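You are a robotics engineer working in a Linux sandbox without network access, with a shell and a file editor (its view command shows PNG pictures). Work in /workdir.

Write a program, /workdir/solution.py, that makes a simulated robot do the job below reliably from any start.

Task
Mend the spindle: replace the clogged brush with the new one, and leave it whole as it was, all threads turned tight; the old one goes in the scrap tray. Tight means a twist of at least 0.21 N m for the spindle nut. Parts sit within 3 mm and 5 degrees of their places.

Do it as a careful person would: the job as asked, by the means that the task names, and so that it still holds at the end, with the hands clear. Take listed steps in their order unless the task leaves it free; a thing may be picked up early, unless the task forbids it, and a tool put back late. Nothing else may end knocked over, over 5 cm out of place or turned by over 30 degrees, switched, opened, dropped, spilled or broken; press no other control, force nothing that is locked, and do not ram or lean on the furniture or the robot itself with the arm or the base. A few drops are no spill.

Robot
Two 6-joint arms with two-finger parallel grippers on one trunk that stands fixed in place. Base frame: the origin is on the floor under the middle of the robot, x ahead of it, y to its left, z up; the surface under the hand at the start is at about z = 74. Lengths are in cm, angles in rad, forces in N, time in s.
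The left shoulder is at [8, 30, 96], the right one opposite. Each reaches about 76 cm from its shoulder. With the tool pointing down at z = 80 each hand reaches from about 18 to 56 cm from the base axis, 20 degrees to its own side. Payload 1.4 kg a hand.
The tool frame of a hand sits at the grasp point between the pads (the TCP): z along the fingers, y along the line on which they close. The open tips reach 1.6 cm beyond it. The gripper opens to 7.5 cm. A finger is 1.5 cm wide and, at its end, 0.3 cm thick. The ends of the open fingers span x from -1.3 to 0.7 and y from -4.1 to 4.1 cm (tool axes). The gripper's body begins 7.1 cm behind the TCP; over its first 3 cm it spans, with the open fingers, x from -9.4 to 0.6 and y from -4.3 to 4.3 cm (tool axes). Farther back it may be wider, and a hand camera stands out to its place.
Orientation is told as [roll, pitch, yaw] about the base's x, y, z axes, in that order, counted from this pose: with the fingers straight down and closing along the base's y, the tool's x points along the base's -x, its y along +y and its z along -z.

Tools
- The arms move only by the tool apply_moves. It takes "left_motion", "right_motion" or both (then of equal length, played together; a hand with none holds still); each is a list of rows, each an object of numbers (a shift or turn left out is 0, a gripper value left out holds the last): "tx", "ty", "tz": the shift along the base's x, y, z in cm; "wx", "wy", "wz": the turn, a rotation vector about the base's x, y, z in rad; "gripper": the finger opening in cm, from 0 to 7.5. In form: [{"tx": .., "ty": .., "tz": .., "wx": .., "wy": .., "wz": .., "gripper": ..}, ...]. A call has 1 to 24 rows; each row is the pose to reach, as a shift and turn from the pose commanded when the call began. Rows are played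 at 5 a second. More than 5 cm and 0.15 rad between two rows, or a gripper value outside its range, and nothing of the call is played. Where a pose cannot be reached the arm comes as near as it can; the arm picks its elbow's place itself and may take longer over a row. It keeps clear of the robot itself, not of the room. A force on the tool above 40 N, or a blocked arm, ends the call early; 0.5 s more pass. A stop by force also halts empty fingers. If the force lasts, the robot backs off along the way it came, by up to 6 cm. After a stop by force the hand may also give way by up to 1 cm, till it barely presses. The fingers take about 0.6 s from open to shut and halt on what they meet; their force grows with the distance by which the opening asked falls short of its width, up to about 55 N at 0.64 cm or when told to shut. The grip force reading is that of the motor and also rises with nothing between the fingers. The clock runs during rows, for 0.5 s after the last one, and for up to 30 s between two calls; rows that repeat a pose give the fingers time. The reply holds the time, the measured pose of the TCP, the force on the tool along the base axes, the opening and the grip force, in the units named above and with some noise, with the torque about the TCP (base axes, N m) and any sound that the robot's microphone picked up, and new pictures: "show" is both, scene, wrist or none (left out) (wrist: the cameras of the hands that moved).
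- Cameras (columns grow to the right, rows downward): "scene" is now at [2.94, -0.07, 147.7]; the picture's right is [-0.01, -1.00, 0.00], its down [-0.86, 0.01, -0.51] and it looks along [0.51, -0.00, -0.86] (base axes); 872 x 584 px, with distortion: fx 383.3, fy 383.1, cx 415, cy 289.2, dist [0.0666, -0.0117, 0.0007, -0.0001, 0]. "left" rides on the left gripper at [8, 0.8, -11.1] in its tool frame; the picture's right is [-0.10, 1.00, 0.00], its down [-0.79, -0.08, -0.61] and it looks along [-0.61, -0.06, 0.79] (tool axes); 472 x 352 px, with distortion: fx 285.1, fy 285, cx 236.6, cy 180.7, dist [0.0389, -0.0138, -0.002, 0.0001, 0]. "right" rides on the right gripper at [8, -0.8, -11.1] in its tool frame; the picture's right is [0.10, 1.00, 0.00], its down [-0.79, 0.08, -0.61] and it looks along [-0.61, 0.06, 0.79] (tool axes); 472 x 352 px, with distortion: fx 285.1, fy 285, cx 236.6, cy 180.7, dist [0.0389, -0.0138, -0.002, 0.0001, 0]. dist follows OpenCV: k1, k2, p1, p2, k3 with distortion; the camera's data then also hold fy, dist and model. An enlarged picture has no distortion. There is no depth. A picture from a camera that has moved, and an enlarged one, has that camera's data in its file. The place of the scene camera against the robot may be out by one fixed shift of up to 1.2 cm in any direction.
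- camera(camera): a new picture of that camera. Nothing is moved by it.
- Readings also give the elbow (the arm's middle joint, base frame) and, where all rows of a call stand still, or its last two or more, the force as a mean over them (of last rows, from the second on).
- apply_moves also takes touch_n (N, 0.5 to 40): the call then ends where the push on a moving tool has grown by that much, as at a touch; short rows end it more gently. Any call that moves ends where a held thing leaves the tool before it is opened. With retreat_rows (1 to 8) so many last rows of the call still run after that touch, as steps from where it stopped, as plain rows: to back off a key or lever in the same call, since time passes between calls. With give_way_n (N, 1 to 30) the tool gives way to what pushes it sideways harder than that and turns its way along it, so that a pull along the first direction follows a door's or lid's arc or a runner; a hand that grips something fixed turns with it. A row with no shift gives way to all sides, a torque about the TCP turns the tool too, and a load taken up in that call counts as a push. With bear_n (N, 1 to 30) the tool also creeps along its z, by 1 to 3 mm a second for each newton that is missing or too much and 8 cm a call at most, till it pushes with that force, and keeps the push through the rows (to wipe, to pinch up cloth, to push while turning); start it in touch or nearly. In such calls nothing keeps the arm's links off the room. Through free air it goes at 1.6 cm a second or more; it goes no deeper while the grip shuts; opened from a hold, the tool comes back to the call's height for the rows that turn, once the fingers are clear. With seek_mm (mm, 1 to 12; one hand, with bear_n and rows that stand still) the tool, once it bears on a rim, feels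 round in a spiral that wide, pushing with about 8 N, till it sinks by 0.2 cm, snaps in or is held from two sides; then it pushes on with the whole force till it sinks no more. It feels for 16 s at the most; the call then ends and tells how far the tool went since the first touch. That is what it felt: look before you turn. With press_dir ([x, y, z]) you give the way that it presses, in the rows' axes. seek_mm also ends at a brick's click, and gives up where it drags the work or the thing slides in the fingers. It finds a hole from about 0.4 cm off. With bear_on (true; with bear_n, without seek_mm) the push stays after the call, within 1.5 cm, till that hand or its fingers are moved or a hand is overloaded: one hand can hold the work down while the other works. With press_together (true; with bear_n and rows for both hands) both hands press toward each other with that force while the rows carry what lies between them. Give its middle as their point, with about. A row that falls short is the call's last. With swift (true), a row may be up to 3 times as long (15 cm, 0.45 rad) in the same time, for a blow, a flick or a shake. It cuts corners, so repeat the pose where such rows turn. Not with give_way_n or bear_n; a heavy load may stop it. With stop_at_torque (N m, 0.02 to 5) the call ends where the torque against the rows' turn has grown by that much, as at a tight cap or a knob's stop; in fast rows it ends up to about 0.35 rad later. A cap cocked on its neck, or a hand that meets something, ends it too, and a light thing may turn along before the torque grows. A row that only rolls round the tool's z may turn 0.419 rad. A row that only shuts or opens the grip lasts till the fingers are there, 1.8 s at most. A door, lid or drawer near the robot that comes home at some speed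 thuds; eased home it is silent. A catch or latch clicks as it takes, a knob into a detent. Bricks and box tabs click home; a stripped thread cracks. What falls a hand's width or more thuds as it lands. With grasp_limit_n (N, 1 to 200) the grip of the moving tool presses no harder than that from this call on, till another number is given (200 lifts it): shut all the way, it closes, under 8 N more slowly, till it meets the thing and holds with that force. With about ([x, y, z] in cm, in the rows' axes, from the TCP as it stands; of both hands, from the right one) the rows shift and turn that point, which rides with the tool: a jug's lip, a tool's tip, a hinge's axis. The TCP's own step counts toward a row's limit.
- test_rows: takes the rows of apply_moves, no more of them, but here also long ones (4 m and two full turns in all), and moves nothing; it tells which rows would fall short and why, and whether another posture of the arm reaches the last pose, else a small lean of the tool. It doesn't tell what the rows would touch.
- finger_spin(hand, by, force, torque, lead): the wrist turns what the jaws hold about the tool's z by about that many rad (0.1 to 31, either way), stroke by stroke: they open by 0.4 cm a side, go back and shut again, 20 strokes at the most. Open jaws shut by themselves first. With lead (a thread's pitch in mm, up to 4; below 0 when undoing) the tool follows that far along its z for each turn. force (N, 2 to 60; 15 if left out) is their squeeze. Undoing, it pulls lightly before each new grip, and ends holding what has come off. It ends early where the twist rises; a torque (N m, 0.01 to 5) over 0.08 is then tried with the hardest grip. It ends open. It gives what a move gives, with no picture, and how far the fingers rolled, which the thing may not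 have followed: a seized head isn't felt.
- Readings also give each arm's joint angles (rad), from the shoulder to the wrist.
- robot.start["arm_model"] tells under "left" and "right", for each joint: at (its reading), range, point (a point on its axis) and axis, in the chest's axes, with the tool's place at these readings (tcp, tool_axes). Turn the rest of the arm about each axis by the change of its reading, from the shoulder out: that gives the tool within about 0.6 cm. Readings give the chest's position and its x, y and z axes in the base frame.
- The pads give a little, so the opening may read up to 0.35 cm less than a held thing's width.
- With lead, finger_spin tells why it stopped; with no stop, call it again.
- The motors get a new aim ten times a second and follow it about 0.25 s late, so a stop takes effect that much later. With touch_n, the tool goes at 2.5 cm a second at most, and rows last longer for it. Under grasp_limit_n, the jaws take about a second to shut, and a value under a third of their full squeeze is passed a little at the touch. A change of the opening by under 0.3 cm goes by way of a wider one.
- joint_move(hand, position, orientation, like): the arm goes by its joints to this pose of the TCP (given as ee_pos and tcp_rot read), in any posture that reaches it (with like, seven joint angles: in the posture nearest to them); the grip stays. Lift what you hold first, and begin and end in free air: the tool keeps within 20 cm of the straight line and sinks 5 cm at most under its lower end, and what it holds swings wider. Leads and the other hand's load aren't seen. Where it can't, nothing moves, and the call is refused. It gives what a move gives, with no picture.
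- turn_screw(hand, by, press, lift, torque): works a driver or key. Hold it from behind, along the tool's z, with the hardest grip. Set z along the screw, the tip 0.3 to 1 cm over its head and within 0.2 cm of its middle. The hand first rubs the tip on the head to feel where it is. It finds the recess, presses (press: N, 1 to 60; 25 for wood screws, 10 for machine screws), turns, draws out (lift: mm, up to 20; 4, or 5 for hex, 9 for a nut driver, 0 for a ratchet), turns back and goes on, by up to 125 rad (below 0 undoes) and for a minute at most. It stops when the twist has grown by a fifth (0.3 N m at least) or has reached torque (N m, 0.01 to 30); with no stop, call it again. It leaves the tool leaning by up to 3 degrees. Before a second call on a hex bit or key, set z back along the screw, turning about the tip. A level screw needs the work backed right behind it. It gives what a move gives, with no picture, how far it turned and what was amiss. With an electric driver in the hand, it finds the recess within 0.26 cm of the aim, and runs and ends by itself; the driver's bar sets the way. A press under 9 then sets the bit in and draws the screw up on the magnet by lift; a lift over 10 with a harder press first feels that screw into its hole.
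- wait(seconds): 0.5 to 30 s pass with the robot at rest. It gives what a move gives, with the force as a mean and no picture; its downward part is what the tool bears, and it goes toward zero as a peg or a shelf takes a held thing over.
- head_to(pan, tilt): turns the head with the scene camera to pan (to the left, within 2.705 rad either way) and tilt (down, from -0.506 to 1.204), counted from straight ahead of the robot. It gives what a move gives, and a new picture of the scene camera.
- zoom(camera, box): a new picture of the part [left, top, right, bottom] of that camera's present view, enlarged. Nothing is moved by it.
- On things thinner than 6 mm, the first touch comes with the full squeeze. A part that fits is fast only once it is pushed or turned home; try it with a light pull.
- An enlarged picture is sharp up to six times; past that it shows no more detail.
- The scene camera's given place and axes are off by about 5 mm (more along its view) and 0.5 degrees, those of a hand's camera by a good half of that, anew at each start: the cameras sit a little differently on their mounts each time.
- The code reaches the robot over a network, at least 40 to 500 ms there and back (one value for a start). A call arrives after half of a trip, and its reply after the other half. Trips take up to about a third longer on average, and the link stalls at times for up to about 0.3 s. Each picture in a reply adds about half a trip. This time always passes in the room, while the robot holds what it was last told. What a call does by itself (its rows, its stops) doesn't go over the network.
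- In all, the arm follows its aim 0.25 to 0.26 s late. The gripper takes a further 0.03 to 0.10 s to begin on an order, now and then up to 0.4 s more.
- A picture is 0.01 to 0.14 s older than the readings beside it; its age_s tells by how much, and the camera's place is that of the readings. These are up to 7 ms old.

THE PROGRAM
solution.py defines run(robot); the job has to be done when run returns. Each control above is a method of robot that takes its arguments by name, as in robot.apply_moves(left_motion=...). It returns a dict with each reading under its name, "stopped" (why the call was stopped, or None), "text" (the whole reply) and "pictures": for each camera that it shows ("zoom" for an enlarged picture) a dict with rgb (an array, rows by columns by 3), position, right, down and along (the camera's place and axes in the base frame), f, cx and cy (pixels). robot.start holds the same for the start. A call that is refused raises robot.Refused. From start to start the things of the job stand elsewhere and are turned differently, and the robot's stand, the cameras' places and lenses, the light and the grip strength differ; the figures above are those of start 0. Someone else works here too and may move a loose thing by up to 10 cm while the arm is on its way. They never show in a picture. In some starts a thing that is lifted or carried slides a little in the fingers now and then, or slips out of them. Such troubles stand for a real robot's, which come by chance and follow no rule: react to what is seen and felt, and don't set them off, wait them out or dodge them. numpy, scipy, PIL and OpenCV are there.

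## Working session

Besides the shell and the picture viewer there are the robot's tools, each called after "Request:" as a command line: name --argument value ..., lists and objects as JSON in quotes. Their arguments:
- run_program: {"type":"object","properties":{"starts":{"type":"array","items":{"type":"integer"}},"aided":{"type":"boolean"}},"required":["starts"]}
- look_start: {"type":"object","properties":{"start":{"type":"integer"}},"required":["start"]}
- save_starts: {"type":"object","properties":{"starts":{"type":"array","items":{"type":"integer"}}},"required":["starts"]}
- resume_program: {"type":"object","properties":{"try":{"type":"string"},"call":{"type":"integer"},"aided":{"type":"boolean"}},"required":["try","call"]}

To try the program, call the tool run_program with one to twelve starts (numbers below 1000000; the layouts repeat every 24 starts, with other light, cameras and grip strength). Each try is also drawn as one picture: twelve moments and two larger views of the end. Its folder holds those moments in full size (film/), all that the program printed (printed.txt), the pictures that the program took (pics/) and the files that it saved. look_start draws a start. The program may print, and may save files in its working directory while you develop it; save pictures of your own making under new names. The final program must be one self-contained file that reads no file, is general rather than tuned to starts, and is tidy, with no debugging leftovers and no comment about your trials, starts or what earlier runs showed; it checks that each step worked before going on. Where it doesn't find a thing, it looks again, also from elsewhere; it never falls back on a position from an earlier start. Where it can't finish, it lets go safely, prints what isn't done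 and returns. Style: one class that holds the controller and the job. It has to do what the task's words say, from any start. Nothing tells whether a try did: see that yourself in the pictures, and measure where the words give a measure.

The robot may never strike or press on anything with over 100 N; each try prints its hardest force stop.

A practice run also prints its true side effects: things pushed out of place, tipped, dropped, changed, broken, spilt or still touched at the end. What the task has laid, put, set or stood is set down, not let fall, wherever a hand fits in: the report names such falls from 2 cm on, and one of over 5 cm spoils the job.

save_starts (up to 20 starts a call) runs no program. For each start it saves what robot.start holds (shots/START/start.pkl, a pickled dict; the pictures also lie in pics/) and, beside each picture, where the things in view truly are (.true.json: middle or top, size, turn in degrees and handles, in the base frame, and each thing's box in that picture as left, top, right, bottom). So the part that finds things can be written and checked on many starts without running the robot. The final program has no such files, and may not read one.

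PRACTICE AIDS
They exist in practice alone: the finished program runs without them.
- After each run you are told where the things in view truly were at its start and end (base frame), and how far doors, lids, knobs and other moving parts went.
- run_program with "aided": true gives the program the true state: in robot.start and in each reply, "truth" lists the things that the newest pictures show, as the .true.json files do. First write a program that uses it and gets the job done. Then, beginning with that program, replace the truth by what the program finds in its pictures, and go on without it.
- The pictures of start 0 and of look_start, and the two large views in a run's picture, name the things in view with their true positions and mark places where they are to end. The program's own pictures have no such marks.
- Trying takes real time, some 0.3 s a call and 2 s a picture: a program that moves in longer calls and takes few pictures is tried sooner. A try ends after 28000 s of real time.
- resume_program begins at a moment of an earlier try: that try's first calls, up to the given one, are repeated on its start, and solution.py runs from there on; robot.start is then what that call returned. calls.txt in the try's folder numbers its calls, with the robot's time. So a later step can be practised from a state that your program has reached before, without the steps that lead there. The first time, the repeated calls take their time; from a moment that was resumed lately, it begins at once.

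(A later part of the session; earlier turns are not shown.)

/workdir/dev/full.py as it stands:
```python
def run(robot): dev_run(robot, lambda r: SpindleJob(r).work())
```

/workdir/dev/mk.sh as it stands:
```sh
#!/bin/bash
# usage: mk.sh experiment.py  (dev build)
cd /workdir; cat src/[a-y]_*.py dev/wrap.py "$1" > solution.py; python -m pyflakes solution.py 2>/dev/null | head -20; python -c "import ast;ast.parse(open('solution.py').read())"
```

```bash
cd /workdir && cat src/h_*.py src/z_*.py
```

```text
    # ------------------------------------------------------------------------ planning

    def site(self, thing, place, frame=None):
        """A part's pose at a place, and how far it has to rise from there to be clear."""
        if place == "spindle":
            level = thing.seat + thing.rise
            return SimpleNamespace(place=place, pose=pose(self.shaft_point(level)), rise=SHAFT_TIP + 1.1 - level)
        return SimpleNamespace(place=place, pose=pose(self.ground(self.tray[:3, 3])) if frame is None else frame,
                               rise=4.8)

    def site_of(self, thing):
        return self.site(thing, thing.place, thing.pose)

    def strain(self, arm, thing, site, tools, opening):
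        """Cost of tool poses, one for each of ASIDES, to which the open hand comes down around a part."""
        column = np.array([shifted(tools, UP * share * site.rise) for share in (0, 0.5, 1)])
        balls = hand_balls(opening)
        slack, gaps = self.slack(arm, column).min(0), self.gaps(column, balls, thing).min(0)
        cost = ASIDES ** 2 + 2 * (np.maximum(0, 1.6 - gaps) ** 2).sum(-1)
        cost += 15 * np.maximum(0, 0.15 - slack) + 200 * np.maximum(0, 0.08 - slack)
        scraping = self.headroom(tools, balls[balls[:, 2] < -3]) < 0.3
        return np.where((slack < 0) | (gaps.min(-1) < 0) | scraping, np.inf, cost)

    def holds(self, thing, site, usual=False):
        """The ways in which a hand can take a part at a site, cheapest first.
        Unless only the usual ones are asked for, it may tilt far, open less and reach less deep."""
        middle, axis = middle_of(thing, site.pose), site.pose[:3, 2]
        shallow = thing.depth - min(0.8, thing.height / 2) * abs(axis[2])
        narrow = thing.width + 1.2
        styles = [(thing.opening, thing.depth, 0), (narrow, thing.depth, 4), (narrow, shallow, 10)]
        usual = usual or site.place == "spindle"
        found = []
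        for arm, tilt, (opening, depth, extra) in product(self.arms, USUAL_TILTS if usual else ALL_TILTS,
                                                          styles[:1] if usual else styles):
            headings = self.heading_to(arm, middle) + ASIDES
            along, across, up = (axis @ about(2, headings)).T
            upright = tilt - np.arctan2(-along, up)
            upright = wrap(upright) if thing.underside else wrap(2 * upright) / 2
            tools = hand_over(middle - UP * depth, headings, tilt)
            cost = self.strain(arm, thing, site, tools, opening) + extra + (across / 0.12) ** 2 + (not arm.sightings)
            cost += tilt_cost(tilt, np.clip(upright, LEAST_TILT, MOST_TILT) - upright)
            cost[abs(across) > 0.45] = np.inf
            if cost.min() < np.inf:
                tool = tools[cost.argmin()]
                found.append(SimpleNamespace(cost=cost.min(), arm=arm, tool=tool, opening=opening,
                                             grip=centred(thing, inverse(tool) @ site.pose)))
        return sorted(found, key=lambda hold: hold.cost)

    def stance(self, arm, thing, grip, site):
        """The best tool pose in which a hand with this grip has a part at a site, as upright as can be."""
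        upright, spot = upright_tilt(grip), site.pose[:3, 3]
        limits = [(LEAST_TILT, MOST_TILT), (-25 * DEG, 35 * DEG)]
        tilts, extra = {float(np.clip(upright, *each)) for each in limits}, 0.0
        if site.place == "spindle":
            tilts = [upright] if -5 * DEG < upright < 34 * DEG else []
            extra = 2 * max(0.0, abs(upright / DEG - 18) - 8)
        best = SimpleNamespace(cost=np.inf)
        for tilt in tilts:
            tools = resting(thing, spot, self.heading_to(arm, spot) + ASIDES, tilt - upright) @ inverse(grip)
            cost = self.strain(arm, thing, site, tools, thing.opening) + tilt_cost(tilt, tilt - upright) + extra
            if cost.min() < best.cost:
                best = SimpleNamespace(cost=cost.min(), tool=tools[cost.argmin()], tip=tilt - upright)
        return best

    def plan(self, thing, holds, site):
        """Which of these holds serves best to bring a part to a site.  The cost is infinite if none does."""
        best = SimpleNamespace(cost=np.inf, site=site)
        for hold in holds:
            if hold.cost < best.cost:
                cost = hold.cost + self.stance(hold.arm, thing, hold.grip, site).cost
                best = SimpleNamespace(cost=cost, site=site, hold=hold) if cost < best.cost else best
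        return best

    def free_spots(self):
        """Spots on the mat with room for a part and the hand: near the spindle, far from the table's edge."""
        mat = cv2.morphologyEx(self.free_mat.astype(np.uint8), cv2.MORPH_CLOSE, np.ones((7, 7)))
        room = CELL * cv2.distanceTransform(np.pad(mat, 1), cv2.DIST_L2, 5)[1:-1, 1:-1]
        for each in self.loose():
            room = np.minimum(room, distance_from(middle_of(each, each.pose)) - each.width / 2)
        spots = np.dstack([MAP_X, MAP_Y, 0 * MAP_X + TABLE, room])[::8, ::8].reshape(-1, 4)
        spots = spots[spots[:, 3] > 3.5]
        away = spots[:, :3] - self.spindle[:3, 3]
        cost = 0.25 * np.linalg.norm(away, axis=1) + 0.2 * np.maximum(0, -away[:, 0]) + np.maximum(0, 6 - spots[:, 3])
        return spots[np.argsort(cost), :3]

    def way_station(self, thing, holds):
        """A plan that takes a part to a free spot; if it can be, to one from which it can go on to its goal."""
        holds = [hold for arm in self.arms for hold in [each for each in holds if each.arm is arm][:4]]
        plans, good = [], 0
        for rank, spot in enumerate(self.free_spots()):
            plan = self.plan(thing, holds, self.site(thing, "table", pose(spot)))
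            if plan.cost < np.inf:
                onward = self.plan(thing, self.holds(thing, plan.site, usual=True), self.site(thing, thing.goal)).cost
                plan.cost += min(onward, 60) + 0.15 * rank
                plans.append(plan)
                good += onward < np.inf
            if good == 10 or len(plans) == 150:
                break
        return min(plans, key=lambda plan: plan.cost, default=SimpleNamespace(cost=np.inf))

    # ------------------------------------------------------------------------ handling

    def sink(self, arm, tool, what):
        """Go over a pose and straight down to it."""
        over = tool.copy()
        over[2, 3] = self.tool(arm)[2, 3]
        if self.glide(arm, over, tool, pace=1.0, rest=2) or self.tool(arm)[2, 3] - tool[2, 3] > 0.8:
            raise Setback(f"the hand met something on its way down to the {what}")

    def lift(self, arm, thing, frame, rise):
        """With the fingers shut on a part that has this pose, take it straight up.
        A light part needs a firm grip only while it slides on the shaft."""
        on_shaft = thing.place == "spindle"
        arm.held, arm.grip = thing, centred(thing, inverse(self.tool(arm)) @ frame)
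        thing.place, thing.rise, thing.missed_at = "hand", 0.0, []
        if not on_shaft:
            self.squeeze(arm, CARRYING_GRIP)
        stopped = self.glide(arm, shifted(self.tool(arm), UP * rise), pace=1.0, rest=2)
        if stopped:
            raise Setback(f"the {thing.name} did not come up ({stopped})")
        if on_shaft:
            self.squeeze(arm, CARRYING_GRIP)
        self.inspect_grip(arm)

    def take(self, thing, hold):
        """Look at a part from close by and pick it up.  False if it turns out to lie otherwise than planned."""
        arm, planned = hold.arm, self.site_of(thing)
        self.ready(arm)
        self.travel(arm, shifted(hold.tool, UP * planned.rise), hold.opening, rest=2)
        if thing.place == "spindle":
            self.check_on_shaft(arm, thing, thing.rise)
        else:
            self.check_loose(arm, thing, middle_of(thing, thing.pose))
        site = self.site_of(thing)
        shift = middle_of(thing, site.pose) - middle_of(thing, planned.pose)
        alike = site.pose[:3, 2] @ planned.pose[:3, 2]
        if np.linalg.norm(shift) > 1.2 or (alike if thing.underside else abs(alike)) < np.cos(20 * DEG):
            return False
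        thing.missed_at.append(site.pose[:2, 3])
        self.sink(arm, shifted(hold.tool, shift), thing.name)
        self.shut_hand(arm, thing, FULL_GRIP)
        self.lift(arm, thing, site.pose, site.rise + 0.3)
        return True

    def hover(self, arm, site):
        """Carry the held part to above a site, and give the stance that the hand is to take there."""
        stance = self.stance(arm, arm.held, arm.grip, site)
        if stance.cost == np.inf:
            raise Setback(f"the hand cannot bring the {arm.held.name} to the {site.place}")
        self.travel(arm, shifted(stance.tool, UP * site.rise), rest=2)
        return stance

    def held_pose(self, arm):
        return self.tool(arm) @ arm.grip

    def placing(self, arm, spot, tip=0.0):
        """The tool pose, headed as now, that has the held part rest on a spot."""
        return resting(arm.held, spot, self.hand_heading(arm), tip) @ inverse(arm.grip)

    def let_go(self, arm, opening, rise):
        """Open the fingers and rise.  Only a look tells where the part is then."""
        thing = arm.held
        thing.place, thing.pose = "lost", self.held_pose(arm)
        self.open_hand(arm, opening)
        if rise:
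            self.glide(arm, shifted(self.tool(arm), UP * rise), pace=1.5, rest=2)

    def set_down(self, arm, site, tip, leeway):
        """From above a site, stand the held part there, let go and see that it stands."""
        thing, spot = arm.held, site.pose[:3, 3]
        self.inspect_grip(arm)
        tool = self.placing(arm, spot, tip)
        self.sink(arm, shifted(tool, UP * 0.7), site.place)
        self.glide(arm, shifted(tool, UP * -0.35), pace=0.4, rest=2)
        self.let_go(arm, thing.width + leeway, site.rise)
        self.check_loose(arm, thing, spot)

    def put_aside(self, arm):
        """Stand the held part on a free spot of the mat."""
        thing = arm.held
        for _ in range(3):
            plan = self.way_station(thing, [SimpleNamespace(cost=0.0, arm=arm, grip=arm.grip)])
            if plan.cost == np.inf:
                break
            spot = plan.site.pose[:3, 3]
            stance = self.hover(arm, plan.site)
            self.free_mat &= distance_from(spot) > 3
            if self.mat_is_bare(arm, spot):
                return self.set_down(arm, plan.site, stance.tip, 1.6)
        raise Setback(f"there is no free spot within reach for the {thing.name}")

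    def put_in_tray(self, arm):
        """Look at the tray from a little short of it, then stand the held part in its middle."""
        site = self.site(arm.held, "tray")
        stance = self.stance(arm, arm.held, arm.grip, site)
        for back in (7, 5, 3, 0) if stance.cost < np.inf else ():
            lookout = shifted(stance.tool, about(2, heading_of(stance.tool)) @ [-back, 0, site.rise + 2])
            if self.slack(arm, lookout) > 0.03 and self.gaps(lookout, self.riders(arm, None)).min() > 1.5:
                self.travel(arm, lookout, rest=2)
                break
        self.inspect_grip(arm)
        looks = partial(self.view_past_load, arm), self.head_view
        if not any(self.see_tray(look(self.tray[:3, 3], 34), self.tray) for look in looks):
            raise Setback("the scrap tray is not where it was")
        site = self.site(arm.held, "tray")
        self.set_down(arm, site, self.hover(arm, site).tip, 1.0)

    def try_shaft(self, arm, aside):
        """Line the held part's bore up with the shaft's tip and lower it.  True if it went on."""
        if not self.inspect_grip(arm):
            raise Setback(f"the {arm.held.name} does not lie in the fingers as it should")
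        seen = self.sight_spindle(arm, self.view_past_load(arm, self.shaft_point(12), 20))
        if seen is None:
            raise Setback("the hand's camera did not find the spindle")
        tip = carry(seen.now, [0, 0, SHAFT_TIP])
        target = tip + about(2, self.hand_heading(arm)) @ aside
        self.glide(arm, self.placing(arm, target + UP * 0.55), pace=0.5, rest=2)
        for _ in range(4):
            miss = target - self.held_pose(arm)[:3, 3]
            if np.linalg.norm(miss[:2]) < 0.07:
                break
            self.nudge(arm, np.r_[0.8 * miss[:2], 0.3 * (miss[2] + 0.4)])
        self.nudge(arm, UP * (tip[2] - 1.0 - (true_pose(arm, arm.aim) @ arm.grip)[2, 3]), pace=0.3)
        self.inspect_grip(arm)
        if tip[2] - self.held_pose(arm)[2, 3] > 0.45:
            return True
        self.glide(arm, self.placing(arm, np.r_[self.held_pose(arm)[:2, 3], tip[2] + 1.3]), pace=0.6, rest=2)
        return False

    def slide_on(self, arm):
        """Put the held part onto the shaft and slide it down as far as it goes."""
        thing = arm.held
        self.hover(arm, self.site(thing, "spindle"))
        self.squeeze(arm, FULL_GRIP)
        asides = [(0, 0, 0), (0, 0, 0), (-0.17, 0, 0), (0.17, 0, 0), (0, 0.17, 0), (0, -0.17, 0)]
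        if not any(self.try_shaft(arm, aside) for aside in asides):
            raise Setback(f"the {thing.name} did not go onto the shaft")
        rest = self.shaft_point(thing.seat + (THREAD_LENGTH if thing is self.nut else 0))
        for press in (0.35, 1.0):
            self.glide(arm, self.placing(arm, rest - UP * press), pace=0.6, rest=2)
            if self.held_pose(arm)[2, 3] - rest[2] < 0.45:
                return
        raise Setback(f"the {thing.name} stuck on the shaft")

    def mount(self, arm):
        """Put the held part on the spindle; the nut is run down and tightened too."""
        thing = arm.held
        self.slide_on(arm)
        self.let_go(arm, thing.opening, 0 if thing is self.nut else self.site(thing, "spindle").rise)
        self.check_on_shaft(arm, thing, THREAD_LENGTH if thing is self.nut else 0.0)
        if thing is self.nut:
            self.screw_down(arm, self.sweep([arm]))

    # ------------------------------------------------------------------------ the nut

    def nut_pose(self, rise, heading, tilt):
        level = self.nut.seat + self.nut.height / 2 - self.nut.depth
        return hand_over(self.shaft_point(level) + np.multiply.outer(rise, UP), heading, tilt)

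    def sweep(self, arms):
        """The arm, tilt and range of headings with which the nut can be turned farthest."""
        aside, best = np.arange(-80, 81, 5) * DEG, None
        for arm, tilt in product(arms, USUAL_TILTS[:4]):
            ahead = self.heading_to(arm, self.spindle[:3, 3])
            tools = np.array([self.nut_pose(rise, ahead + aside, tilt) for rise in (0.0, THREAD_LENGTH + 0.5)])
            gaps = self.gaps(tools, hand_balls(4.2), self.nut)[..., 1:]
            fine = ((self.slack(arm, tools) > 0.05) & (gaps.min(-1) > 1)).all(0)
            runs = np.split(np.arange(len(aside)), np.flatnonzero(~fine))
            run = max((each[fine[each]] for each in runs), key=len)
            merit = len(run) - 15 * tilt
            if len(run) > 6 and (best is None or merit > best.merit):
                low, high = ahead + aside[run[[0, -1]]]
                best = SimpleNamespace(merit=merit, arm=arm, tilt=tilt, low=low, high=high, middle=(low + high) / 2,
                                       lead=PITCH * (high - low) / (2 * np.pi))
        if best is None:
            raise Setback("the hand has no room to turn the nut")
        return best

    def swing(self, arm, start, end, rises, tilt, pace, **options):
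        """Turn the hand about the shaft from one heading to another, from one rise of the nut to another."""
        shares = eased(abs(end - start) / pace)
        tools = self.nut_pose(rises[0] + shares * (rises[1] - rises[0]), start + shares * (end - start), tilt)
        rows = list(reading_for(arm, tools))
        return self.play(arm, rows + rows[-1:], swift=pace > 0.14, **options)

    def regrip(self, arm, heading, rise, tilt, force):
        """Let go of the nut, swing round to a heading and take hold again."""
        self.open_hand(arm, self.nut.width + 1.4)
        now = heading + wrap(self.hand_heading(arm) - heading)
        if self.swing(arm, now, heading, (rise, rise), tilt, 0.33):
            raise Setback("the hand met something at the nut")
        self.shut_hand(arm, self.nut, force)

    def go_to_nut(self, arm):
        """Bring the open fingers around the nut on the shaft, and give the sweep with which they turn it."""
        self.ready(arm)
        sweep, nut = self.sweep([arm]), self.nut
        self.travel(arm, self.nut_pose(2.6, sweep.middle, sweep.tilt), nut.opening, rest=2)
        self.check_on_shaft(arm, nut, nut.rise)
        self.sink(arm, self.nut_pose(nut.rise, sweep.middle, sweep.tilt), nut.name)
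        return sweep

    def unscrew(self, arm):
        """Turn the nut off its thread and lift it clear of the shaft."""
        sweep, nut = self.go_to_nut(arm), self.nut
        self.tight = False
        for _ in range(6):
            for _ in range(max(1, int(np.ceil((THREAD_LENGTH + 0.02 - nut.rise) / sweep.lead)))):
                self.regrip(arm, sweep.low, nut.rise, sweep.tilt, FULL_GRIP if nut.rise < 0.2 else TURNING_GRIP)
                if self.swing(arm, sweep.low, sweep.high, (nut.rise, nut.rise + sweep.lead), sweep.tilt, 0.28):
                    raise Setback("the hand was stopped while it turned the nut")
                nut.rise = min(nut.rise + sweep.lead, THREAD_LENGTH)
            self.regrip(arm, sweep.middle, nut.rise, sweep.tilt, FULL_GRIP)
            before = self.tool(arm)[2, 3]
            self.nudge(arm, UP * 0.9, pace=0.3)
            gain = self.tool(arm)[2, 3] - before
            if gain > 0.4:
                nut.rise += gain
                site = self.site_of(nut)
                return self.lift(arm, nut, site.pose, site.rise + 0.3)
            self.nudge(arm, UP * -0.9, pace=0.3)
            self.open_hand(arm, nut.opening)
            self.check_on_shaft(arm, nut, nut.rise)
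        raise Setback("the nut did not come off")

    def run_down(self, arm, sweep):
        """With the open fingers around the nut, turn it down its thread.  True once it meets the flange."""
        nut = self.nut
        for stroke in range(int(2.5 * THREAD_LENGTH / sweep.lead) + 4):
            self.regrip(arm, sweep.high, nut.rise, sweep.tilt, TURNING_GRIP)
            low = nut.rise - (0.3 if nut.rise > THREAD_LENGTH - 0.15 else 0.0)
            stopped = self.swing(arm, sweep.high, sweep.low, (low, low - sweep.lead), sweep.tilt, 0.28,
                                 stop_at_torque=0.2)
            resisted = stopped or self.twist_felt(arm) > 0.22
            nut.rise = max(0.0, nut.rise - sweep.lead)
            if resisted or stroke % 4 == 3:
                self.open_hand(arm, nut.opening)
                self.check_on_shaft(arm, nut, nut.rise)
                if resisted and nut.rise < 0.1:
                    return True
        return False

    def screw_down(self, arm, sweep):
        """Run the nut down and tighten it.  If it does not run down, take it off for a new start."""
        nut = self.nut
        if not self.run_down(arm, sweep):
            self.open_hand(arm, nut.opening)
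            self.back_off(arm)
            self.unscrew(arm)
            raise Setback("the nut did not run down")
        heading, most = sweep.middle + 0.3, 0.0
        self.regrip(arm, heading, 0.0, sweep.tilt, FULL_GRIP)
        for _ in range(20):
            self.swing(arm, heading, heading - 0.04, (0, 0), sweep.tilt, 0.05)
            heading -= 0.04
            most = max(most, self.twist_felt(arm))
            if most > TIGHTEN_TO:
                break
        self.tight = most > TIGHT_ENOUGH
        print(f"The nut took a twist of {most:.2f} N m.")
        self.open_hand(arm, nut.opening)
        self.back_off(arm)
        self.check_on_shaft(arm, nut, 0.0)
        if not self.tight:
            raise Setback("the nut did not get tight")

    # ------------------------------------------------------------------------ the steps

    def move(self, thing, home):
        """Pick a part up and bring it to its goal, if it is to go home and one hand can do that; else to the mat."""
        holds = self.holds(thing, self.site_of(thing))
        plan = self.plan(thing, holds if home else [], self.site(thing, thing.goal))
        if plan.cost > 20:
            by_the_mat = self.way_station(thing, holds)
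            plan = by_the_mat if by_the_mat.cost + 8 < plan.cost else plan
        if plan.cost == np.inf:
            raise Setback(f"no hand can get at the {thing.name}")
        arm = plan.hold.arm
        if thing is self.nut and thing.place == "spindle":
            self.unscrew(arm)
        elif not self.take(thing, plan.hold):
            return
        {"table": self.put_aside, "tray": self.put_in_tray, "spindle": self.mount}[plan.site.place](arm)

    def fasten(self):
        arm = self.sweep(self.arms).arm
        self.screw_down(arm, self.go_to_nut(arm))

    def next_step(self):
        """What has to be done next, going by where the parts are; None if the job is done."""
        stack = sorted((each for each in self.parts if each.place == "spindle"), key=lambda each: each.seat)
        wanted = [self.new, self.flange, self.nut]
        for thing in wanted:
            if thing.place == "tray":
                return partial(self.move, thing, False)
        for found, due in zip(stack, wanted):
            if found is not due or (found.rise > 0.25 and found is not self.nut):
                return partial(self.move, stack[-1], stack[-1] is self.old)
        if self.old.place != "tray":
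            return partial(self.move, self.old, True)
        if len(stack) < len(wanted):
            return partial(self.move, wanted[len(stack)], True)
        return None if self.tight else self.fasten

    def back_off(self, arm):
        """Rise straight up from the table, or from the shaft till the hand and its load are clear of it."""
        tool = self.tool(arm)
        at_shaft = np.linalg.norm((carry(tool, FINGERTIP) - self.shaft_point(0))[:2]) < 3
        rise = (SHAFT_TIP + 1.2 if at_shaft else 4.8) - self.headroom(tool, self.riders(arm, None))
        if rise > 0.3:
            self.glide(arm, shifted(tool, UP * rise), pace=1.2, rest=2)

    def free_hands(self):
        """After a setback: get clear of the work, and stand what a hand still holds on the mat."""
        for arm in self.arms if self.spindle is not None else ():
            if arm.held and self.width(arm) < EMPTY:
                self.let_go(arm, arm.held.opening, 0)
            elif not arm.held and self.width(arm) < WIDE_OPEN - 1.5:
                self.open_hand(arm, self.width(arm) + 1.2)
            self.back_off(arm)
            if arm.held:
                self.inspect_grip(arm)
                self.put_aside(arm)

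    def go_round(self):
        """See where everything is and carry on from there.  True if the look shows that the job is done."""
        self.free_hands()
        self.survey()
        if self.next_step() is None:
            return True
        for _ in range(STEPS):
            step = self.next_step()
            if step is None:
                return False
            step()
        raise Setback("the parts do not stay where they are put")

    def withdraw(self):
        """Leave the hands empty and clear; a part with no better place is lowered till it touches."""
        with suppress(Setback, self.robot.Refused):
            self.free_hands()
        for arm in self.arms:
            with suppress(Setback, self.robot.Refused):
                if arm.held:
                    self.nudge(arm, UP * -self.headroom(self.tool(arm), self.riders(arm, None)), touch_n=12)
                    self.let_go(arm, arm.held.opening, 0)
                    self.back_off(arm)
                self.park(arm)

    def work(self):
        setbacks, done = [], False
        for _ in range(ROUNDS):
            try:
                done = self.go_round()
            except (Setback, self.robot.Refused) as setback:
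                setbacks.append(str(setback))
                print(f"Setback: {setback}.")
            if done or (setbacks and setbacks.count(setbacks[-1]) >= RETRIES):
                break
        self.withdraw()
        if done:
            print("The spindle is whole with its new brush, and the clogged one is in the scrap tray.")
            return
        missing = [f"the {each.name} is not seen at its place ({each.goal})"
                   for each in self.parts if each.place != each.goal]
        print("Not done: " + "; ".join(missing + ["the nut is not known to be tight"] * (not self.tight)) + ".")


def run(robot):
    SpindleJob(robot).work()
```

```bash
cd /workdir && dev/mk.sh dev/full.py && wc -l solution.py
```

```text
1794 solution.py
```

Request:
run_program --starts '[1,2,3,4,9,10,11,12,13,17,18,20]' --aided true

```text
start 1: the program ran to its end; ended at 587 s after 293 calls; force stops 0; side effects: none; picture: runs/017_start1/film.png
truly, at the start (base frame, cm): new brush middle [33.4, -19.4, 76.0], turned -136.0 degrees; clamp flange middle [44.3, -1.0, 87.7], turned -90.0 degrees; spindle nut middle [44.3, -1.0, 89.1], turned -90.0 degrees; clogged brush middle [44.3, -1.0, 85.2], turned -90.0 degrees; scrap top [30.1, 15.2, 74.4], turned -117.0 degrees; scrap tray middle [30.1, 15.2, 75.6], turned -117.0 degrees; brass thumb nut middle [38.5, 51.5, 74.8], turned -90.0 degrees; brass thumb nut middle [45.1, 51.5, 74.8], turned -90.0 degrees; finger pad middle [30.8, 53.4, 75.5], turned -90.0 degrees; leaflet middle [65.3, 4.3, 87.3], turned -88.0 degrees
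truly, at the end (base frame, cm): new brush middle [44.3, -1.0, 85.2], turned -120.0 degrees; clamp flange middle [44.3, -1.0, 87.7], turned -83.0 degrees; spindle nut middle [44.3, -1.0, 89.1], turned -35.0 degrees; clogged brush middle [28.9, 15.9, 76.4], turned -71.0 degrees; scrap top [30.1, 15.2, 74.4], turned -117.0 degrees; finger pad middle [30.8, 53.4, 75.5], turned -90.0 degrees; brass thumb nut middle [38.5, 51.5, 74.8], turned -90.0 degrees; brass thumb nut middle [45.1, 51.5, 74.8], turned -90.0 degrees; gripper finger middle [30.8, 63.9, 78.0], turned -90.0 degrees; scrap tray middle [30.1, 15.2, 75.6], turned -117.0 degrees; gripper finger middle [30.8, 82.1, 78.0], turned 90.0 degrees
Setback: the hand was stopped on its way (stopped in row 16 (right hand): the arm was blocked (hand on something outside); the commanded pose is now the measured one).
The nut took a twist of 0.42 N m.
The spindle is whole with its new brush, and the clogged one is in the scrap tray.
DEV real 733 s cpu 33 s calls 293

start 2: the program ran to its end; ended at 499 s after 275 calls; force stops 0; side effects: none; picture: runs/017_start2/film.png
truly, at the start (base frame, cm): new brush middle [29.0, -0.9, 76.0], turned -81.0 degrees; clamp flange middle [49.3, 9.0, 87.7], turned -90.0 degrees; spindle nut middle [49.3, 9.0, 89.1], turned -90.0 degrees; clogged brush middle [49.3, 9.0, 85.2], turned -90.0 degrees; scrap top [47.3, 24.8, 74.4], turned -81.0 degrees; scrap tray middle [47.3, 24.8, 75.6], turned -81.0 degrees; leaflet middle [71.1, 13.1, 87.3], turned -83.0 degrees
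truly, at the end (base frame, cm): new brush middle [49.3, 9.0, 85.2], turned -54.0 degrees; clamp flange middle [49.3, 9.0, 87.7], turned -93.0 degrees; spindle nut middle [49.3, 9.0, 89.1], turned -15.0 degrees; clogged brush middle [47.8, 25.1, 76.4], turned -85.0 degrees; scrap top [47.3, 24.8, 74.4], turned -81.0 degrees; finger pad middle [35.8, 63.4, 75.5], turned -90.0 degrees; scrap tray middle [47.3, 24.8, 75.6], turned -81.0 degrees; brass thumb nut middle [50.1, 61.5, 74.8], turned -90.0 degrees; gripper finger middle [35.8, 73.9, 78.0], turned -90.0 degrees
The nut took a twist of 0.42 N m.
The spindle is whole with its new brush, and the clogged one is in the scrap tray.
DEV real 628 s cpu 21 s calls 275

start 3: the program ran to its end; ended at 642 s after 284 calls; force stops 0; side effects: none; picture: runs/017_start3/film.png
truly, at the start (base frame, cm): new brush middle [47.4, -21.3, 76.0], turned 13.0 degrees; clamp flange middle [39.3, -11.0, 87.7], turned -90.0 degrees; spindle nut middle [39.3, -11.0, 89.1], turned -90.0 degrees; clogged brush middle [39.3, -11.0, 85.2], turned -90.0 degrees; scrap top [33.9, 11.5, 74.4], turned -117.0 degrees; brass thumb nut middle [40.1, 41.5, 74.8], turned -90.0 degrees; brass thumb nut middle [33.5, 41.5, 74.8], turned -90.0 degrees; finger pad middle [25.8, 43.4, 75.5], turned -90.0 degrees; scrap tray middle [33.9, 11.5, 75.6], turned -117.0 degrees; leaflet middle [65.0, -23.4, 87.3], turned -90.0 degrees; gripper finger middle [25.8, 53.9, 78.0], turned -90.0 degrees; leaflet middle [67.2, 63.0, 87.3], turned -90.0 degrees; gripper finger middle [25.8, 72.1, 78.0], turned 90.0 degrees
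truly, at the end (base frame, cm): new brush middle [39.3, -11.0, 85.2], turned 41.0 degrees; clamp flange middle [39.3, -11.0, 87.7], turned -90.0 degrees; spindle nut middle [39.3, -11.0, 89.1], turned -46.0 degrees; clogged brush middle [34.0, 11.4, 76.4], turned -74.0 degrees; scrap top [33.9, 11.5, 74.4], turned -117.0 degrees; finger pad middle [25.8, 43.4, 75.5], turned -90.0 degrees; brass thumb nut middle [33.5, 41.5, 74.8], turned -90.0 degrees; gripper finger middle [25.8, 53.9, 78.0], turned -90.0 degrees; brass thumb nut middle [40.1, 41.5, 74.8], turned -90.0 degrees; gripper finger middle [25.8, 72.1, 78.0], turned 90.0 degrees; scrap tray middle [33.9, 11.5, 75.6], turned -117.0 degrees
The nut took a twist of 0.42 N m.
The spindle is whole with its new brush, and the clogged one is in the scrap tray.
DEV real 725 s cpu 22 s calls 284

start 4: the program ran to its end; ended at 559 s after 286 calls; force stops 0; side effects: none; picture: runs/017_start4/film.png
truly, at the start (base frame, cm): new brush middle [31.2, -15.0, 76.0], turned -98.0 degrees; clamp flange middle [44.3, -6.0, 87.7], turned -90.0 degrees; spindle nut middle [44.3, -6.0, 89.1], turned -90.0 degrees; clogged brush middle [44.3, -6.0, 85.2], turned -90.0 degrees; scrap top [35.0, 13.3, 74.4], turned -58.0 degrees; brass thumb nut middle [38.5, 46.5, 74.8], turned -90.0 degrees; brass thumb nut middle [45.1, 46.5, 74.8], turned -90.0 degrees; scrap tray middle [35.0, 13.3, 75.6], turned -58.0 degrees; finger pad middle [30.8, 48.4, 75.5], turned -90.0 degrees; leaflet middle [65.5, -2.0, 87.3], turned -100.0 degrees
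truly, at the end (base frame, cm): new brush middle [44.3, -6.0, 85.2], turned -125.0 degrees; clamp flange middle [44.3, -6.0, 87.7], turned -101.0 degrees; spindle nut middle [44.3, -6.0, 89.1], turned -38.0 degrees; clogged brush middle [35.6, 13.8, 76.4], turned -56.0 degrees; scrap top [35.0, 13.3, 74.4], turned -58.0 degrees; finger pad middle [30.8, 48.4, 75.5], turned -90.0 degrees; brass thumb nut middle [38.5, 46.5, 74.8], turned -90.0 degrees; gripper finger middle [30.8, 58.9, 78.0], turned -90.0 degrees; brass thumb nut middle [45.1, 46.5, 74.8], turned -90.0 degrees; scrap tray middle [35.0, 13.3, 75.6], turned -58.0 degrees; gripper finger middle [30.8, 77.1, 78.0], turned 90.0 degrees
Setback: the new brush is not where it was.
The nut took a twist of 0.41 N m.
The spindle is whole with its new brush, and the clogged one is in the scrap tray.
DEV real 687 s cpu 31 s calls 286

start 9: the program ran to its end; ended at 522 s after 259 calls; force stops 0; side effects: none; picture: runs/017_start9/film.png
truly, at the start (base frame, cm): new brush middle [41.0, -9.8, 76.0], turned 13.0 degrees; clamp flange middle [49.3, 9.0, 87.7], turned -90.0 degrees; spindle nut middle [49.3, 9.0, 89.1], turned -90.0 degrees; clogged brush middle [49.3, 9.0, 85.2], turned -90.0 degrees; scrap top [37.0, 26.7, 74.4], turned -91.0 degrees; scrap tray middle [37.0, 26.7, 75.6], turned -91.0 degrees; leaflet middle [67.7, 13.8, 87.3], turned -94.0 degrees
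truly, at the end (base frame, cm): new brush middle [49.3, 9.0, 85.2], turned 41.0 degrees; clamp flange middle [49.3, 9.0, 87.7], turned -72.0 degrees; spindle nut middle [49.3, 9.0, 89.1], turned -30.0 degrees; clogged brush middle [37.2, 26.9, 76.4], turned -71.0 degrees; scrap top [37.0, 26.7, 74.4], turned -91.0 degrees; scrap tray middle [37.0, 26.7, 75.6], turned -91.0 degrees; finger pad middle [35.8, 63.4, 75.5], turned -90.0 degrees; brass thumb nut middle [43.5, 61.5, 74.8], turned -90.0 degrees; brass thumb nut middle [50.1, 61.5, 74.8], turned -90.0 degrees; gripper finger middle [35.8, 73.9, 78.0], turned -90.0 degrees
The nut took a twist of 0.44 N m.
The spindle is whole with its new brush, and the clogged one is in the scrap tray.
DEV real 635 s cpu 23 s calls 259

start 10: the program ran to its end; ended at 559 s after 284 calls; force stops 0; side effects: none; picture: runs/017_start10/film.png
truly, at the start (base frame, cm): new brush middle [51.8, 9.5, 76.0], turned 54.0 degrees; clamp flange middle [44.3, -1.0, 87.7], turned -90.0 degrees; spindle nut middle [44.3, -1.0, 89.1], turned -90.0 degrees; clogged brush middle [44.3, -1.0, 85.2], turned -90.0 degrees; scrap top [34.8, -16.1, 74.4], turned 136.0 degrees; scrap tray middle [34.8, -16.1, 75.6], turned 136.0 degrees; brass thumb nut middle [38.5, 51.5, 74.8], turned -90.0 degrees; brass thumb nut middle [45.1, 51.5, 74.8], turned -90.0 degrees; finger pad middle [30.8, 53.4, 75.5], turned -90.0 degrees; leaflet middle [70.0, 1.0, 87.3], turned -94.0 degrees
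truly, at the end (base frame, cm): new brush middle [44.3, -1.0, 85.2], turned 5.0 degrees; clamp flange middle [44.3, -1.0, 87.7], turned -63.0 degrees; spindle nut middle [44.3, -1.0, 89.1], turned -11.0 degrees; clogged brush middle [35.0, -15.8, 76.4], turned -113.0 degrees; scrap top [34.8, -16.1, 74.4], turned 136.0 degrees; finger pad middle [30.8, 53.4, 75.5], turned -90.0 degrees; brass thumb nut middle [38.5, 51.5, 74.8], turned -90.0 degrees; brass thumb nut middle [45.1, 51.5, 74.8], turned -90.0 degrees; gripper finger middle [30.8, 63.9, 78.0], turned -90.0 degrees; scrap tray middle [34.8, -16.1, 75.6], turned 136.0 degrees
The nut took a twist of 0.42 N m.
The spindle is whole with its new brush, and the clogged one is in the scrap tray.
DEV real 687 s cpu 22 s calls 284

start 11: the program ran to its end; ended at 611 s after 272 calls; force stops 0; side effects: none; picture: runs/017_start11/film.png
truly, at the start (base frame, cm): new brush middle [40.0, -19.4, 76.0], turned 162.0 degrees; clamp flange middle [39.3, 4.0, 87.7], turned -90.0 degrees; spindle nut middle [39.3, 4.0, 89.1], turned -90.0 degrees; clogged brush middle [39.3, 4.0, 85.2], turned -90.0 degrees; scrap top [37.4, 22.5, 74.4], turned -86.0 degrees; scrap tray middle [37.4, 22.5, 75.6], turned -86.0 degrees; brass thumb nut middle [40.1, 56.5, 74.8], turned -90.0 degrees; leaflet middle [61.1, -2.8, 87.3], turned -97.0 degrees; gripper finger middle [25.8, 68.9, 78.0], turned -90.0 degrees
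truly, at the end (base frame, cm): new brush middle [39.3, 4.0, 85.2], turned -173.0 degrees; clamp flange middle [39.3, 4.0, 87.7], turned -97.0 degrees; spindle nut middle [39.3, 4.0, 89.1], turned -45.0 degrees; clogged brush middle [37.8, 22.5, 76.4], turned -74.0 degrees; scrap top [37.4, 22.5, 74.4], turned -86.0 degrees; finger pad middle [25.8, 58.4, 75.5], turned -90.0 degrees; brass thumb nut middle [33.5, 56.5, 74.8], turned -90.0 degrees; brass thumb nut middle [40.1, 56.5, 74.8], turned -90.0 degrees; scrap tray middle [37.4, 22.5, 75.6], turned -86.0 degrees; gripper finger middle [25.8, 68.9, 78.0], turned -90.0 degrees
The nut took a twist of 0.49 N m.
The spindle is whole with its new brush, and the clogged one is in the scrap tray.
DEV real 700 s cpu 24 s calls 272

start 12: the program ran to its end; ended at 528 s after 277 calls; force stops 0; side effects: none; picture: runs/017_start12/film.png
truly, at the start (base frame, cm): new brush middle [45.2, -21.4, 76.0], turned 92.0 degrees; clamp flange middle [44.3, -1.0, 87.7], turned -90.0 degrees; spindle nut middle [44.3, -1.0, 89.1], turned -90.0 degrees; clogged brush middle [44.3, -1.0, 85.2], turned -90.0 degrees; scrap top [30.4, 8.6, 74.4], turned -86.0 degrees; brass thumb nut middle [38.5, 51.5, 74.8], turned -90.0 degrees; brass thumb nut middle [45.1, 51.5, 74.8], turned -90.0 degrees; scrap tray middle [30.4, 8.6, 75.6], turned -86.0 degrees; finger pad middle [30.8, 53.4, 75.5], turned -90.0 degrees; leaflet middle [64.0, 3.9, 87.3], turned -79.0 degrees; gripper finger middle [30.8, 63.9, 78.0], turned -90.0 degrees
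truly, at the end (base frame, cm): new brush middle [44.3, -1.0, 85.2], turned 116.0 degrees; clamp flange middle [44.3, -1.0, 87.7], turned -27.0 degrees; spindle nut middle [44.3, -1.0, 89.1], turned -12.0 degrees; clogged brush middle [30.4, 8.8, 76.4], turned -79.0 degrees; scrap top [30.4, 8.6, 74.4], turned -86.0 degrees; finger pad middle [30.8, 53.4, 75.5], turned -90.0 degrees; brass thumb nut middle [38.5, 51.5, 74.8], turned -90.0 degrees; brass thumb nut middle [45.1, 51.5, 74.8], turned -90.0 degrees; gripper finger middle [30.8, 63.9, 78.0], turned -90.0 degrees; scrap tray middle [30.4, 8.6, 75.6], turned -86.0 degrees; gripper finger middle [30.8, 82.1, 78.0], turned 90.0 degrees
The nut took a twist of 0.46 N m.
The spindle is whole with its new brush, and the clogged one is in the scrap tray.
DEV real 653 s cpu 24 s calls 277

start 13: the program ran to its end; ended at 576 s after 285 calls; force stops 0; side effects: none; picture: runs/017_start13/film.png
truly, at the start (base frame, cm): new brush middle [33.5, -20.4, 76.0], turned -68.0 degrees; clamp flange middle [39.3, -6.0, 87.7], turned -90.0 degrees; spindle nut middle [39.3, -6.0, 89.1], turned -90.0 degrees; clogged brush middle [39.3, -6.0, 85.2], turned -90.0 degrees; scrap top [33.5, 14.3, 74.4], turned -72.0 degrees; brass thumb nut middle [40.1, 46.5, 74.8], turned -90.0 degrees; scrap tray middle [33.5, 14.3, 75.6], turned -72.0 degrees; brass thumb nut middle [33.5, 46.5, 74.8], turned -90.0 degrees; leaflet middle [57.7, -14.6, 87.3], turned -94.0 degrees; finger pad middle [25.8, 48.4, 75.5], turned -90.0 degrees
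truly, at the end (base frame, cm): new brush middle [39.3, -6.0, 85.2], turned -51.0 degrees; clamp flange middle [39.3, -6.0, 87.7], turned -96.0 degrees; spindle nut middle [39.3, -6.0, 89.1], turned -38.0 degrees; clogged brush middle [33.9, 14.6, 76.4], turned -76.0 degrees; scrap top [33.5, 14.3, 74.4], turned -72.0 degrees; finger pad middle [25.8, 48.4, 75.5], turned -90.0 degrees; brass thumb nut middle [33.5, 46.5, 74.8], turned -90.0 degrees; brass thumb nut middle [40.1, 46.5, 74.8], turned -90.0 degrees; gripper finger middle [25.8, 58.9, 78.0], turned -90.0 degrees; scrap tray middle [33.5, 14.3, 75.6], turned -72.0 degrees; gripper finger middle [25.8, 77.1, 78.0], turned 90.0 degrees; leaflet middle [57.7, -14.6, 87.3], turned -94.0 degrees
Setback: the hand was stopped on its way (stopped in row 14 (right hand): the arm was blocked (hand on something outside); the commanded pose is now the measured one).
Setback: the clogged brush has left the fingers.
The nut took a twist of 0.46 N m.
The spindle is whole with its new brush, and the clogged one is in the scrap tray.
DEV real 680 s cpu 28 s calls 285

start 17: the program ran to its end; ended at 515 s after 269 calls; force stops 0; side effects: none; picture: runs/017_start17/film.png
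truly, at the start (base frame, cm): new brush middle [46.1, -4.7, 76.0], turned -66.0 degrees; clamp flange middle [49.3, 9.0, 87.7], turned -90.0 degrees; spindle nut middle [49.3, 9.0, 89.1], turned -90.0 degrees; clogged brush middle [49.3, 9.0, 85.2], turned -90.0 degrees; scrap top [51.3, 25.8, 74.4], turned -81.0 degrees; scrap tray middle [51.3, 25.8, 75.6], turned -81.0 degrees; leaflet middle [71.3, -0.4, 87.3], turned -88.0 degrees
truly, at the end (base frame, cm): new brush middle [49.3, 9.0, 85.2], turned -51.0 degrees; clamp flange middle [49.3, 9.0, 87.7], turned -94.0 degrees; spindle nut middle [49.3, 9.0, 89.1], turned -39.0 degrees; clogged brush middle [51.5, 26.2, 76.4], turned -91.0 degrees; scrap top [51.3, 25.8, 74.4], turned -81.0 degrees; finger pad middle [35.8, 63.4, 75.5], turned -90.0 degrees; brass thumb nut middle [43.5, 61.5, 74.8], turned -90.0 degrees; scrap tray middle [51.3, 25.8, 75.6], turned -81.0 degrees; brass thumb nut middle [50.1, 61.5, 74.8], turned -90.0 degrees; gripper finger middle [35.8, 73.9, 78.0], turned -90.0 degrees
The nut took a twist of 0.48 N m.
The spindle is whole with its new brush, and the clogged one is in the scrap tray.
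DEV real 647 s cpu 24 s calls 269

start 18: the program ran to its end; ended at 507 s after 268 calls; force stops 0; side effects: none; picture: runs/017_start18/film.png
truly, at the start (base frame, cm): new brush middle [47.9, 2.6, 76.0], turned -165.0 degrees; clamp flange middle [39.3, -1.0, 87.7], turned -90.0 degrees; spindle nut middle [39.3, -1.0, 89.1], turned -90.0 degrees; clogged brush middle [39.3, -1.0, 85.2], turned -90.0 degrees; scrap top [23.8, 9.6, 74.4], turned -65.0 degrees; brass thumb nut middle [40.1, 51.5, 74.8], turned -90.0 degrees; brass thumb nut middle [33.5, 51.5, 74.8], turned -90.0 degrees; scrap tray middle [23.8, 9.6, 75.6], turned -65.0 degrees; leaflet middle [65.5, 3.3, 87.3], turned -95.0 degrees; gripper finger middle [25.8, 63.9, 78.0], turned -90.0 degrees
truly, at the end (base frame, cm): new brush middle [39.3, -1.0, 85.2], turned 165.0 degrees; clamp flange middle [39.3, -1.0, 87.7], turned -91.0 degrees; spindle nut middle [39.3, -1.0, 89.1], turned -46.0 degrees; clogged brush middle [23.5, 9.7, 76.4], turned -56.0 degrees; scrap top [23.8, 9.7, 74.4], turned -65.0 degrees; finger pad middle [25.8, 53.4, 75.5], turned -90.0 degrees; brass thumb nut middle [33.5, 51.5, 74.8], turned -90.0 degrees; brass thumb nut middle [40.1, 51.5, 74.8], turned -90.0 degrees; gripper finger middle [25.8, 63.9, 78.0], turned -90.0 degrees; scrap tray middle [23.8, 9.7, 75.6], turned -65.0 degrees; gripper finger middle [25.8, 82.1, 78.0], turned 90.0 degrees
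The nut took a twist of 0.54 N m.
The spindle is whole with its new brush, and the clogged one is in the scrap tray.
DEV real 632 s cpu 25 s calls 268

start 20: the program ran to its end; ended at 564 s after 270 calls; force stops 0; side effects: none; picture: runs/017_start20/film.png
truly, at the start (base frame, cm): new brush middle [41.0, -1.4, 76.0], turned 104.0 degrees; clamp flange middle [49.3, 9.0, 87.7], turned -90.0 degrees; spindle nut middle [49.3, 9.0, 89.1], turned -90.0 degrees; clogged brush middle [49.3, 9.0, 85.2], turned -90.0 degrees; scrap top [48.4, 29.8, 74.4], turned -108.0 degrees; scrap tray middle [48.4, 29.8, 75.6], turned -108.0 degrees; leaflet middle [69.9, 11.6, 87.3], turned -88.0 degrees
truly, at the end (base frame, cm): new brush middle [49.3, 9.0, 85.2], turned 149.0 degrees; clamp flange middle [49.3, 9.0, 87.7], turned -91.0 degrees; spindle nut middle [49.3, 9.0, 89.1], turned -98.0 degrees; clogged brush middle [49.0, 30.2, 76.4], turned -54.0 degrees; scrap top [48.4, 29.8, 74.4], turned -108.0 degrees; finger pad middle [35.8, 63.4, 75.5], turned -90.0 degrees; scrap tray middle [48.4, 29.8, 75.6], turned -108.0 degrees; brass thumb nut middle [50.1, 61.5, 74.8], turned -90.0 degrees; gripper finger middle [35.8, 73.9, 78.0], turned -90.0 degrees
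The nut took a twist of 0.46 N m.
The spindle is whole with its new brush, and the clogged one is in the scrap tray.
DEV real 660 s cpu 20 s calls 270
```

```bash
cd /workdir && for s in 1 13; do echo == $s; grep -n -B14 -A14 "was blocked" runs/017_start$s/dev.txt | grep -v "fit[0-9]" | cut -c1-260 | head -50; done
```

```text
== 1
108-   shows clamp flange True seen 1.01 blue 0.98
109-  #105 see_loose clamp flange True table rise 0.00 (array([42.03,  9.89, 74.69]), 'tip 0') ([42.3, 10.0, 74.5], 0)
110-#105 t=217.1 move ['clogged brush', True]
111-#105 t=217.1 take ['clogged brush', '.']
114-   shows clogged brush True seen 1.01 mat 0.04 grey 0.93 dark 0.79 white 0.16 green 0.03
115-  #107 see_on_shaft clogged brush True spindle rise -0.06  ([44.3, -1.0, 85.2], 0)
116-  #108 glide ['.', '.'] ->  t 224.9 tip [ 0.04  0.14 10.5 ] rot [-0.023, -0.265, 0.667] F [0.2, 0.6, 0.2] T [0.01, 0.03, -0.04] w 7.49 0.0
117-  #109 shut_hand ['clogged brush', 200] ->  t 226.4 tip [-0.   -0.09 10.07] rot [-0.025, -0.257, 0.665] F [1.3, 2.1, 0.3] T [0.0, -0.02, 0.0] w 5.35 55.8
118-  #110 glide ['.'] ->  held [ 0.02 -0.07 17.13] lean [0.14 0.16] true [44.4, -1.0, 91.4] 0 t 229.5 tip [-0.02 -0.1  18.07] rot [-0.025, -0.253, 0.667] F [-1.4, -0.5, -0.5] T [-0.01, 0.0, 0.01] w 5.27 55.7
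120-  #112 inspect_grip [] -> True held [ 0.07  0.18 15.56] lean [ 0.56 -0.02] true [44.4, -1.0, 91.5] 0 t 230.7 tip [-0.07  0.04 18.11] rot [-0.026, -0.251, 0.67] F [6.6, 5.7, 2.4] T [-0.01, 0.04, 0.06] w 5.34 17.7
121-#112 t=230.7 put_in_tray ['right']
122:   #113 t=235.1 STOPPED=stopped in row 16 (right hand): the arm was blocked (hand on something outside); the commanded pose is now the measured one TEXT ['stops so far: 1', 'stopped in row 16 (right hand): the arm was blocked (hand on something outside); t
123:PRINT Setback: the hand was stopped on its way (stopped in row 16 (right hand): the arm was blocked (hand on something outside); the commanded pose is now the measured one).
124-#113 t=235.1 free_hands []
125-   #114 t=237.2 STOPPED=None TEXT ['stops so far: 1']
126-  #114 glide ['.'] ->  held [-0.57  0.99 16.88] lean [-25.27  12.41] true [42.9, 0.4, 92.4] 28 t 237.2 tip [-1.83  1.37 19.08] rot [-0.557, -0.361, 1.0] F [-0.4, -0.5, -1.1] T [-0.06, -0.05, 0.0] w 5.33 16.4
128-  #115 inspect_grip [] -> True held [-0.45  1.23 16.97] lean [-22.78  14.34] true [42.9, 0.4, 92.4] 28 t 237.2 tip [-1.83  1.37 19.08] rot [-0.557, -0.361, 1.0] F [-0.4, -0.5, -1.1] T [-0.06, -0.05, 0.0] w 5.33 16.4
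129-#115 t=237.2 put_aside ['right']
130-   #116 t=243.1 STOPPED=None TEXT ['stops so far: 1']
131-   bare #117 True [ 48. -22.  74.]
132-#117 t=243.1 set_down ['right', '.', 0.0, 1.6]
136-  #118 inspect_grip [] -> True held [  3.31 -19.39   3.79] lean [ 0.18 -4.47] true [47.6, -20.3, 80.1] 6 t 243.1 tip [  2.53 -19.74   6.36] rot [0.042, -0.323, 0.197] F [-1.9, -0.8, 0.2] T [-0.02, 0.0, 0.02] w 5.33 16.7
137-   #119 t=247.2 STOPPED=None TEXT ['stops so far: 1']
== 13
110-   shows clamp flange True seen 1.01 blue 0.97
111-  #105 see_loose clamp flange True table rise 0.00 (array([28.34, -4.01, 74.57]), 'tip 0') ([28.0, -4.3, 74.5], 0)
112-#105 t=220.8 move ['clogged brush', True]
113-#105 t=220.8 take ['clogged brush', '.']
116-   shows clogged brush True seen 1.01 mat 0.03 grey 0.91 dark 0.80 white 0.13 green 0.04
117-  #107 see_on_shaft clogged brush True spindle rise -0.06  ([39.3, -6.0, 85.2], 0)
118-  #108 glide ['.', '.'] ->  t 228.4 tip [-0.11  0.18 10.61] rot [-0.003, -0.272, 0.663] F [-0.7, -0.3, 0.3] T [0.04, 0.01, -0.01] w 7.5 0.1
119-  #109 shut_hand ['clogged brush', 200] ->  t 230.0 tip [-0.05  0.05 10.48] rot [-0.007, -0.272, 0.658] F [-0.2, -0.4, -0.2] T [0.0, 0.0, 0.01] w 5.37 58.0
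120-  #110 glide ['.'] ->  held [-0.14 -0.06 14.19] lean [1.68 1.39] true [39.3, -6.0, 85.2] 0 t 233.3 tip [-0.12 -0.03 15.52] rot [-0.005, -0.234, 0.66] F [-1.1, -0.9, -8.2] T [-0.07, 0.11, 0.02] w 0.72 57.9
121-  #111 inspect_grip [] -> False held [-0.15 -0.04 14.2 ] lean [1.84 1.65] true [39.3, -6.0, 85.2] 0 t 234.5 tip [-0.12 -0.01 15.54] rot [-0.007, -0.229, 0.661] F [0.9, -0.7, -7.9] T [0.05, 0.13, 0.03] w 0.73 12.7
122-#111 t=234.5 put_in_tray ['right']
123:   #112 t=238.5 STOPPED=stopped in row 14 (right hand): the arm was blocked (hand on something outside); the commanded pose is now the measured one TEXT ['stops so far: 1', 'stopped in row 14 (right hand): the arm was blocked (hand on something outside); t
124:PRINT Setback: the hand was stopped on its way (stopped in row 14 (right hand): the arm was blocked (hand on something outside); the commanded pose is now the measured one).
125-#112 t=238.5 free_hands []
126-   #113 t=240.3 STOPPED=stopped in row 6 (right hand): the held thing left the tool; the commanded pose is now the measured one TEXT ['stops so far: 1', 'stopped in row 6 (right hand): the held thing left the tool; the commanded pose is now the measured on
127-  #113 glide ['.'] -> stopped in row 6 (right hand): the held thing left the tool; the commanded pose is now the measured one held [ 0.07  0.25 16.86] lean [-15.76  24.97] true [39.3, -6.0, 85.2] 0 t 240.3 tip [-0.31  0.82 18.  ] rot [-0.513, -0.068, 1.0] 
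128-PRINT Setback: the clogged brush has left the fingers.
129-#113 t=240.3 free_hands []
130-   #114 t=242.0 STOPPED=None TEXT ['stops so far: 1']
131-   #115 t=243.8 STOPPED=None TEXT ['stops so far: 1']
132-  #115 glide ['.'] ->  t 243.8 tip [-0.34  0.54 18.81] rot [-0.511, -0.056, 0.999] F [-0.8, 1.1, -1.2] T [0.09, -0.03, 0.01] w 7.5 0.0
133-#115 t=243.8 survey []
134-   #116 t=247.7 STOPPED=None TEXT ['stops so far: 1']
135-   silhouette #118 yellow sup 0.96 [34.11 14.08 74.  ] yaw 108 {'name': 'scrap tray', 'centre': [33.5, 14.3, 75.6], 'size': [13.0, 12.0, 3.2], 'yaw': -72.0, 'tilt': 0, 'foot_top_z': [74.0, 77.2]}
136-   silhouette #119 red sup 0.89 [ 33.79 -20.7   74.  ] yaw -16 False
137-   silhouette #119 red sup 0.82 [ 31.85 -19.37  76.72] yaw 145 False
```

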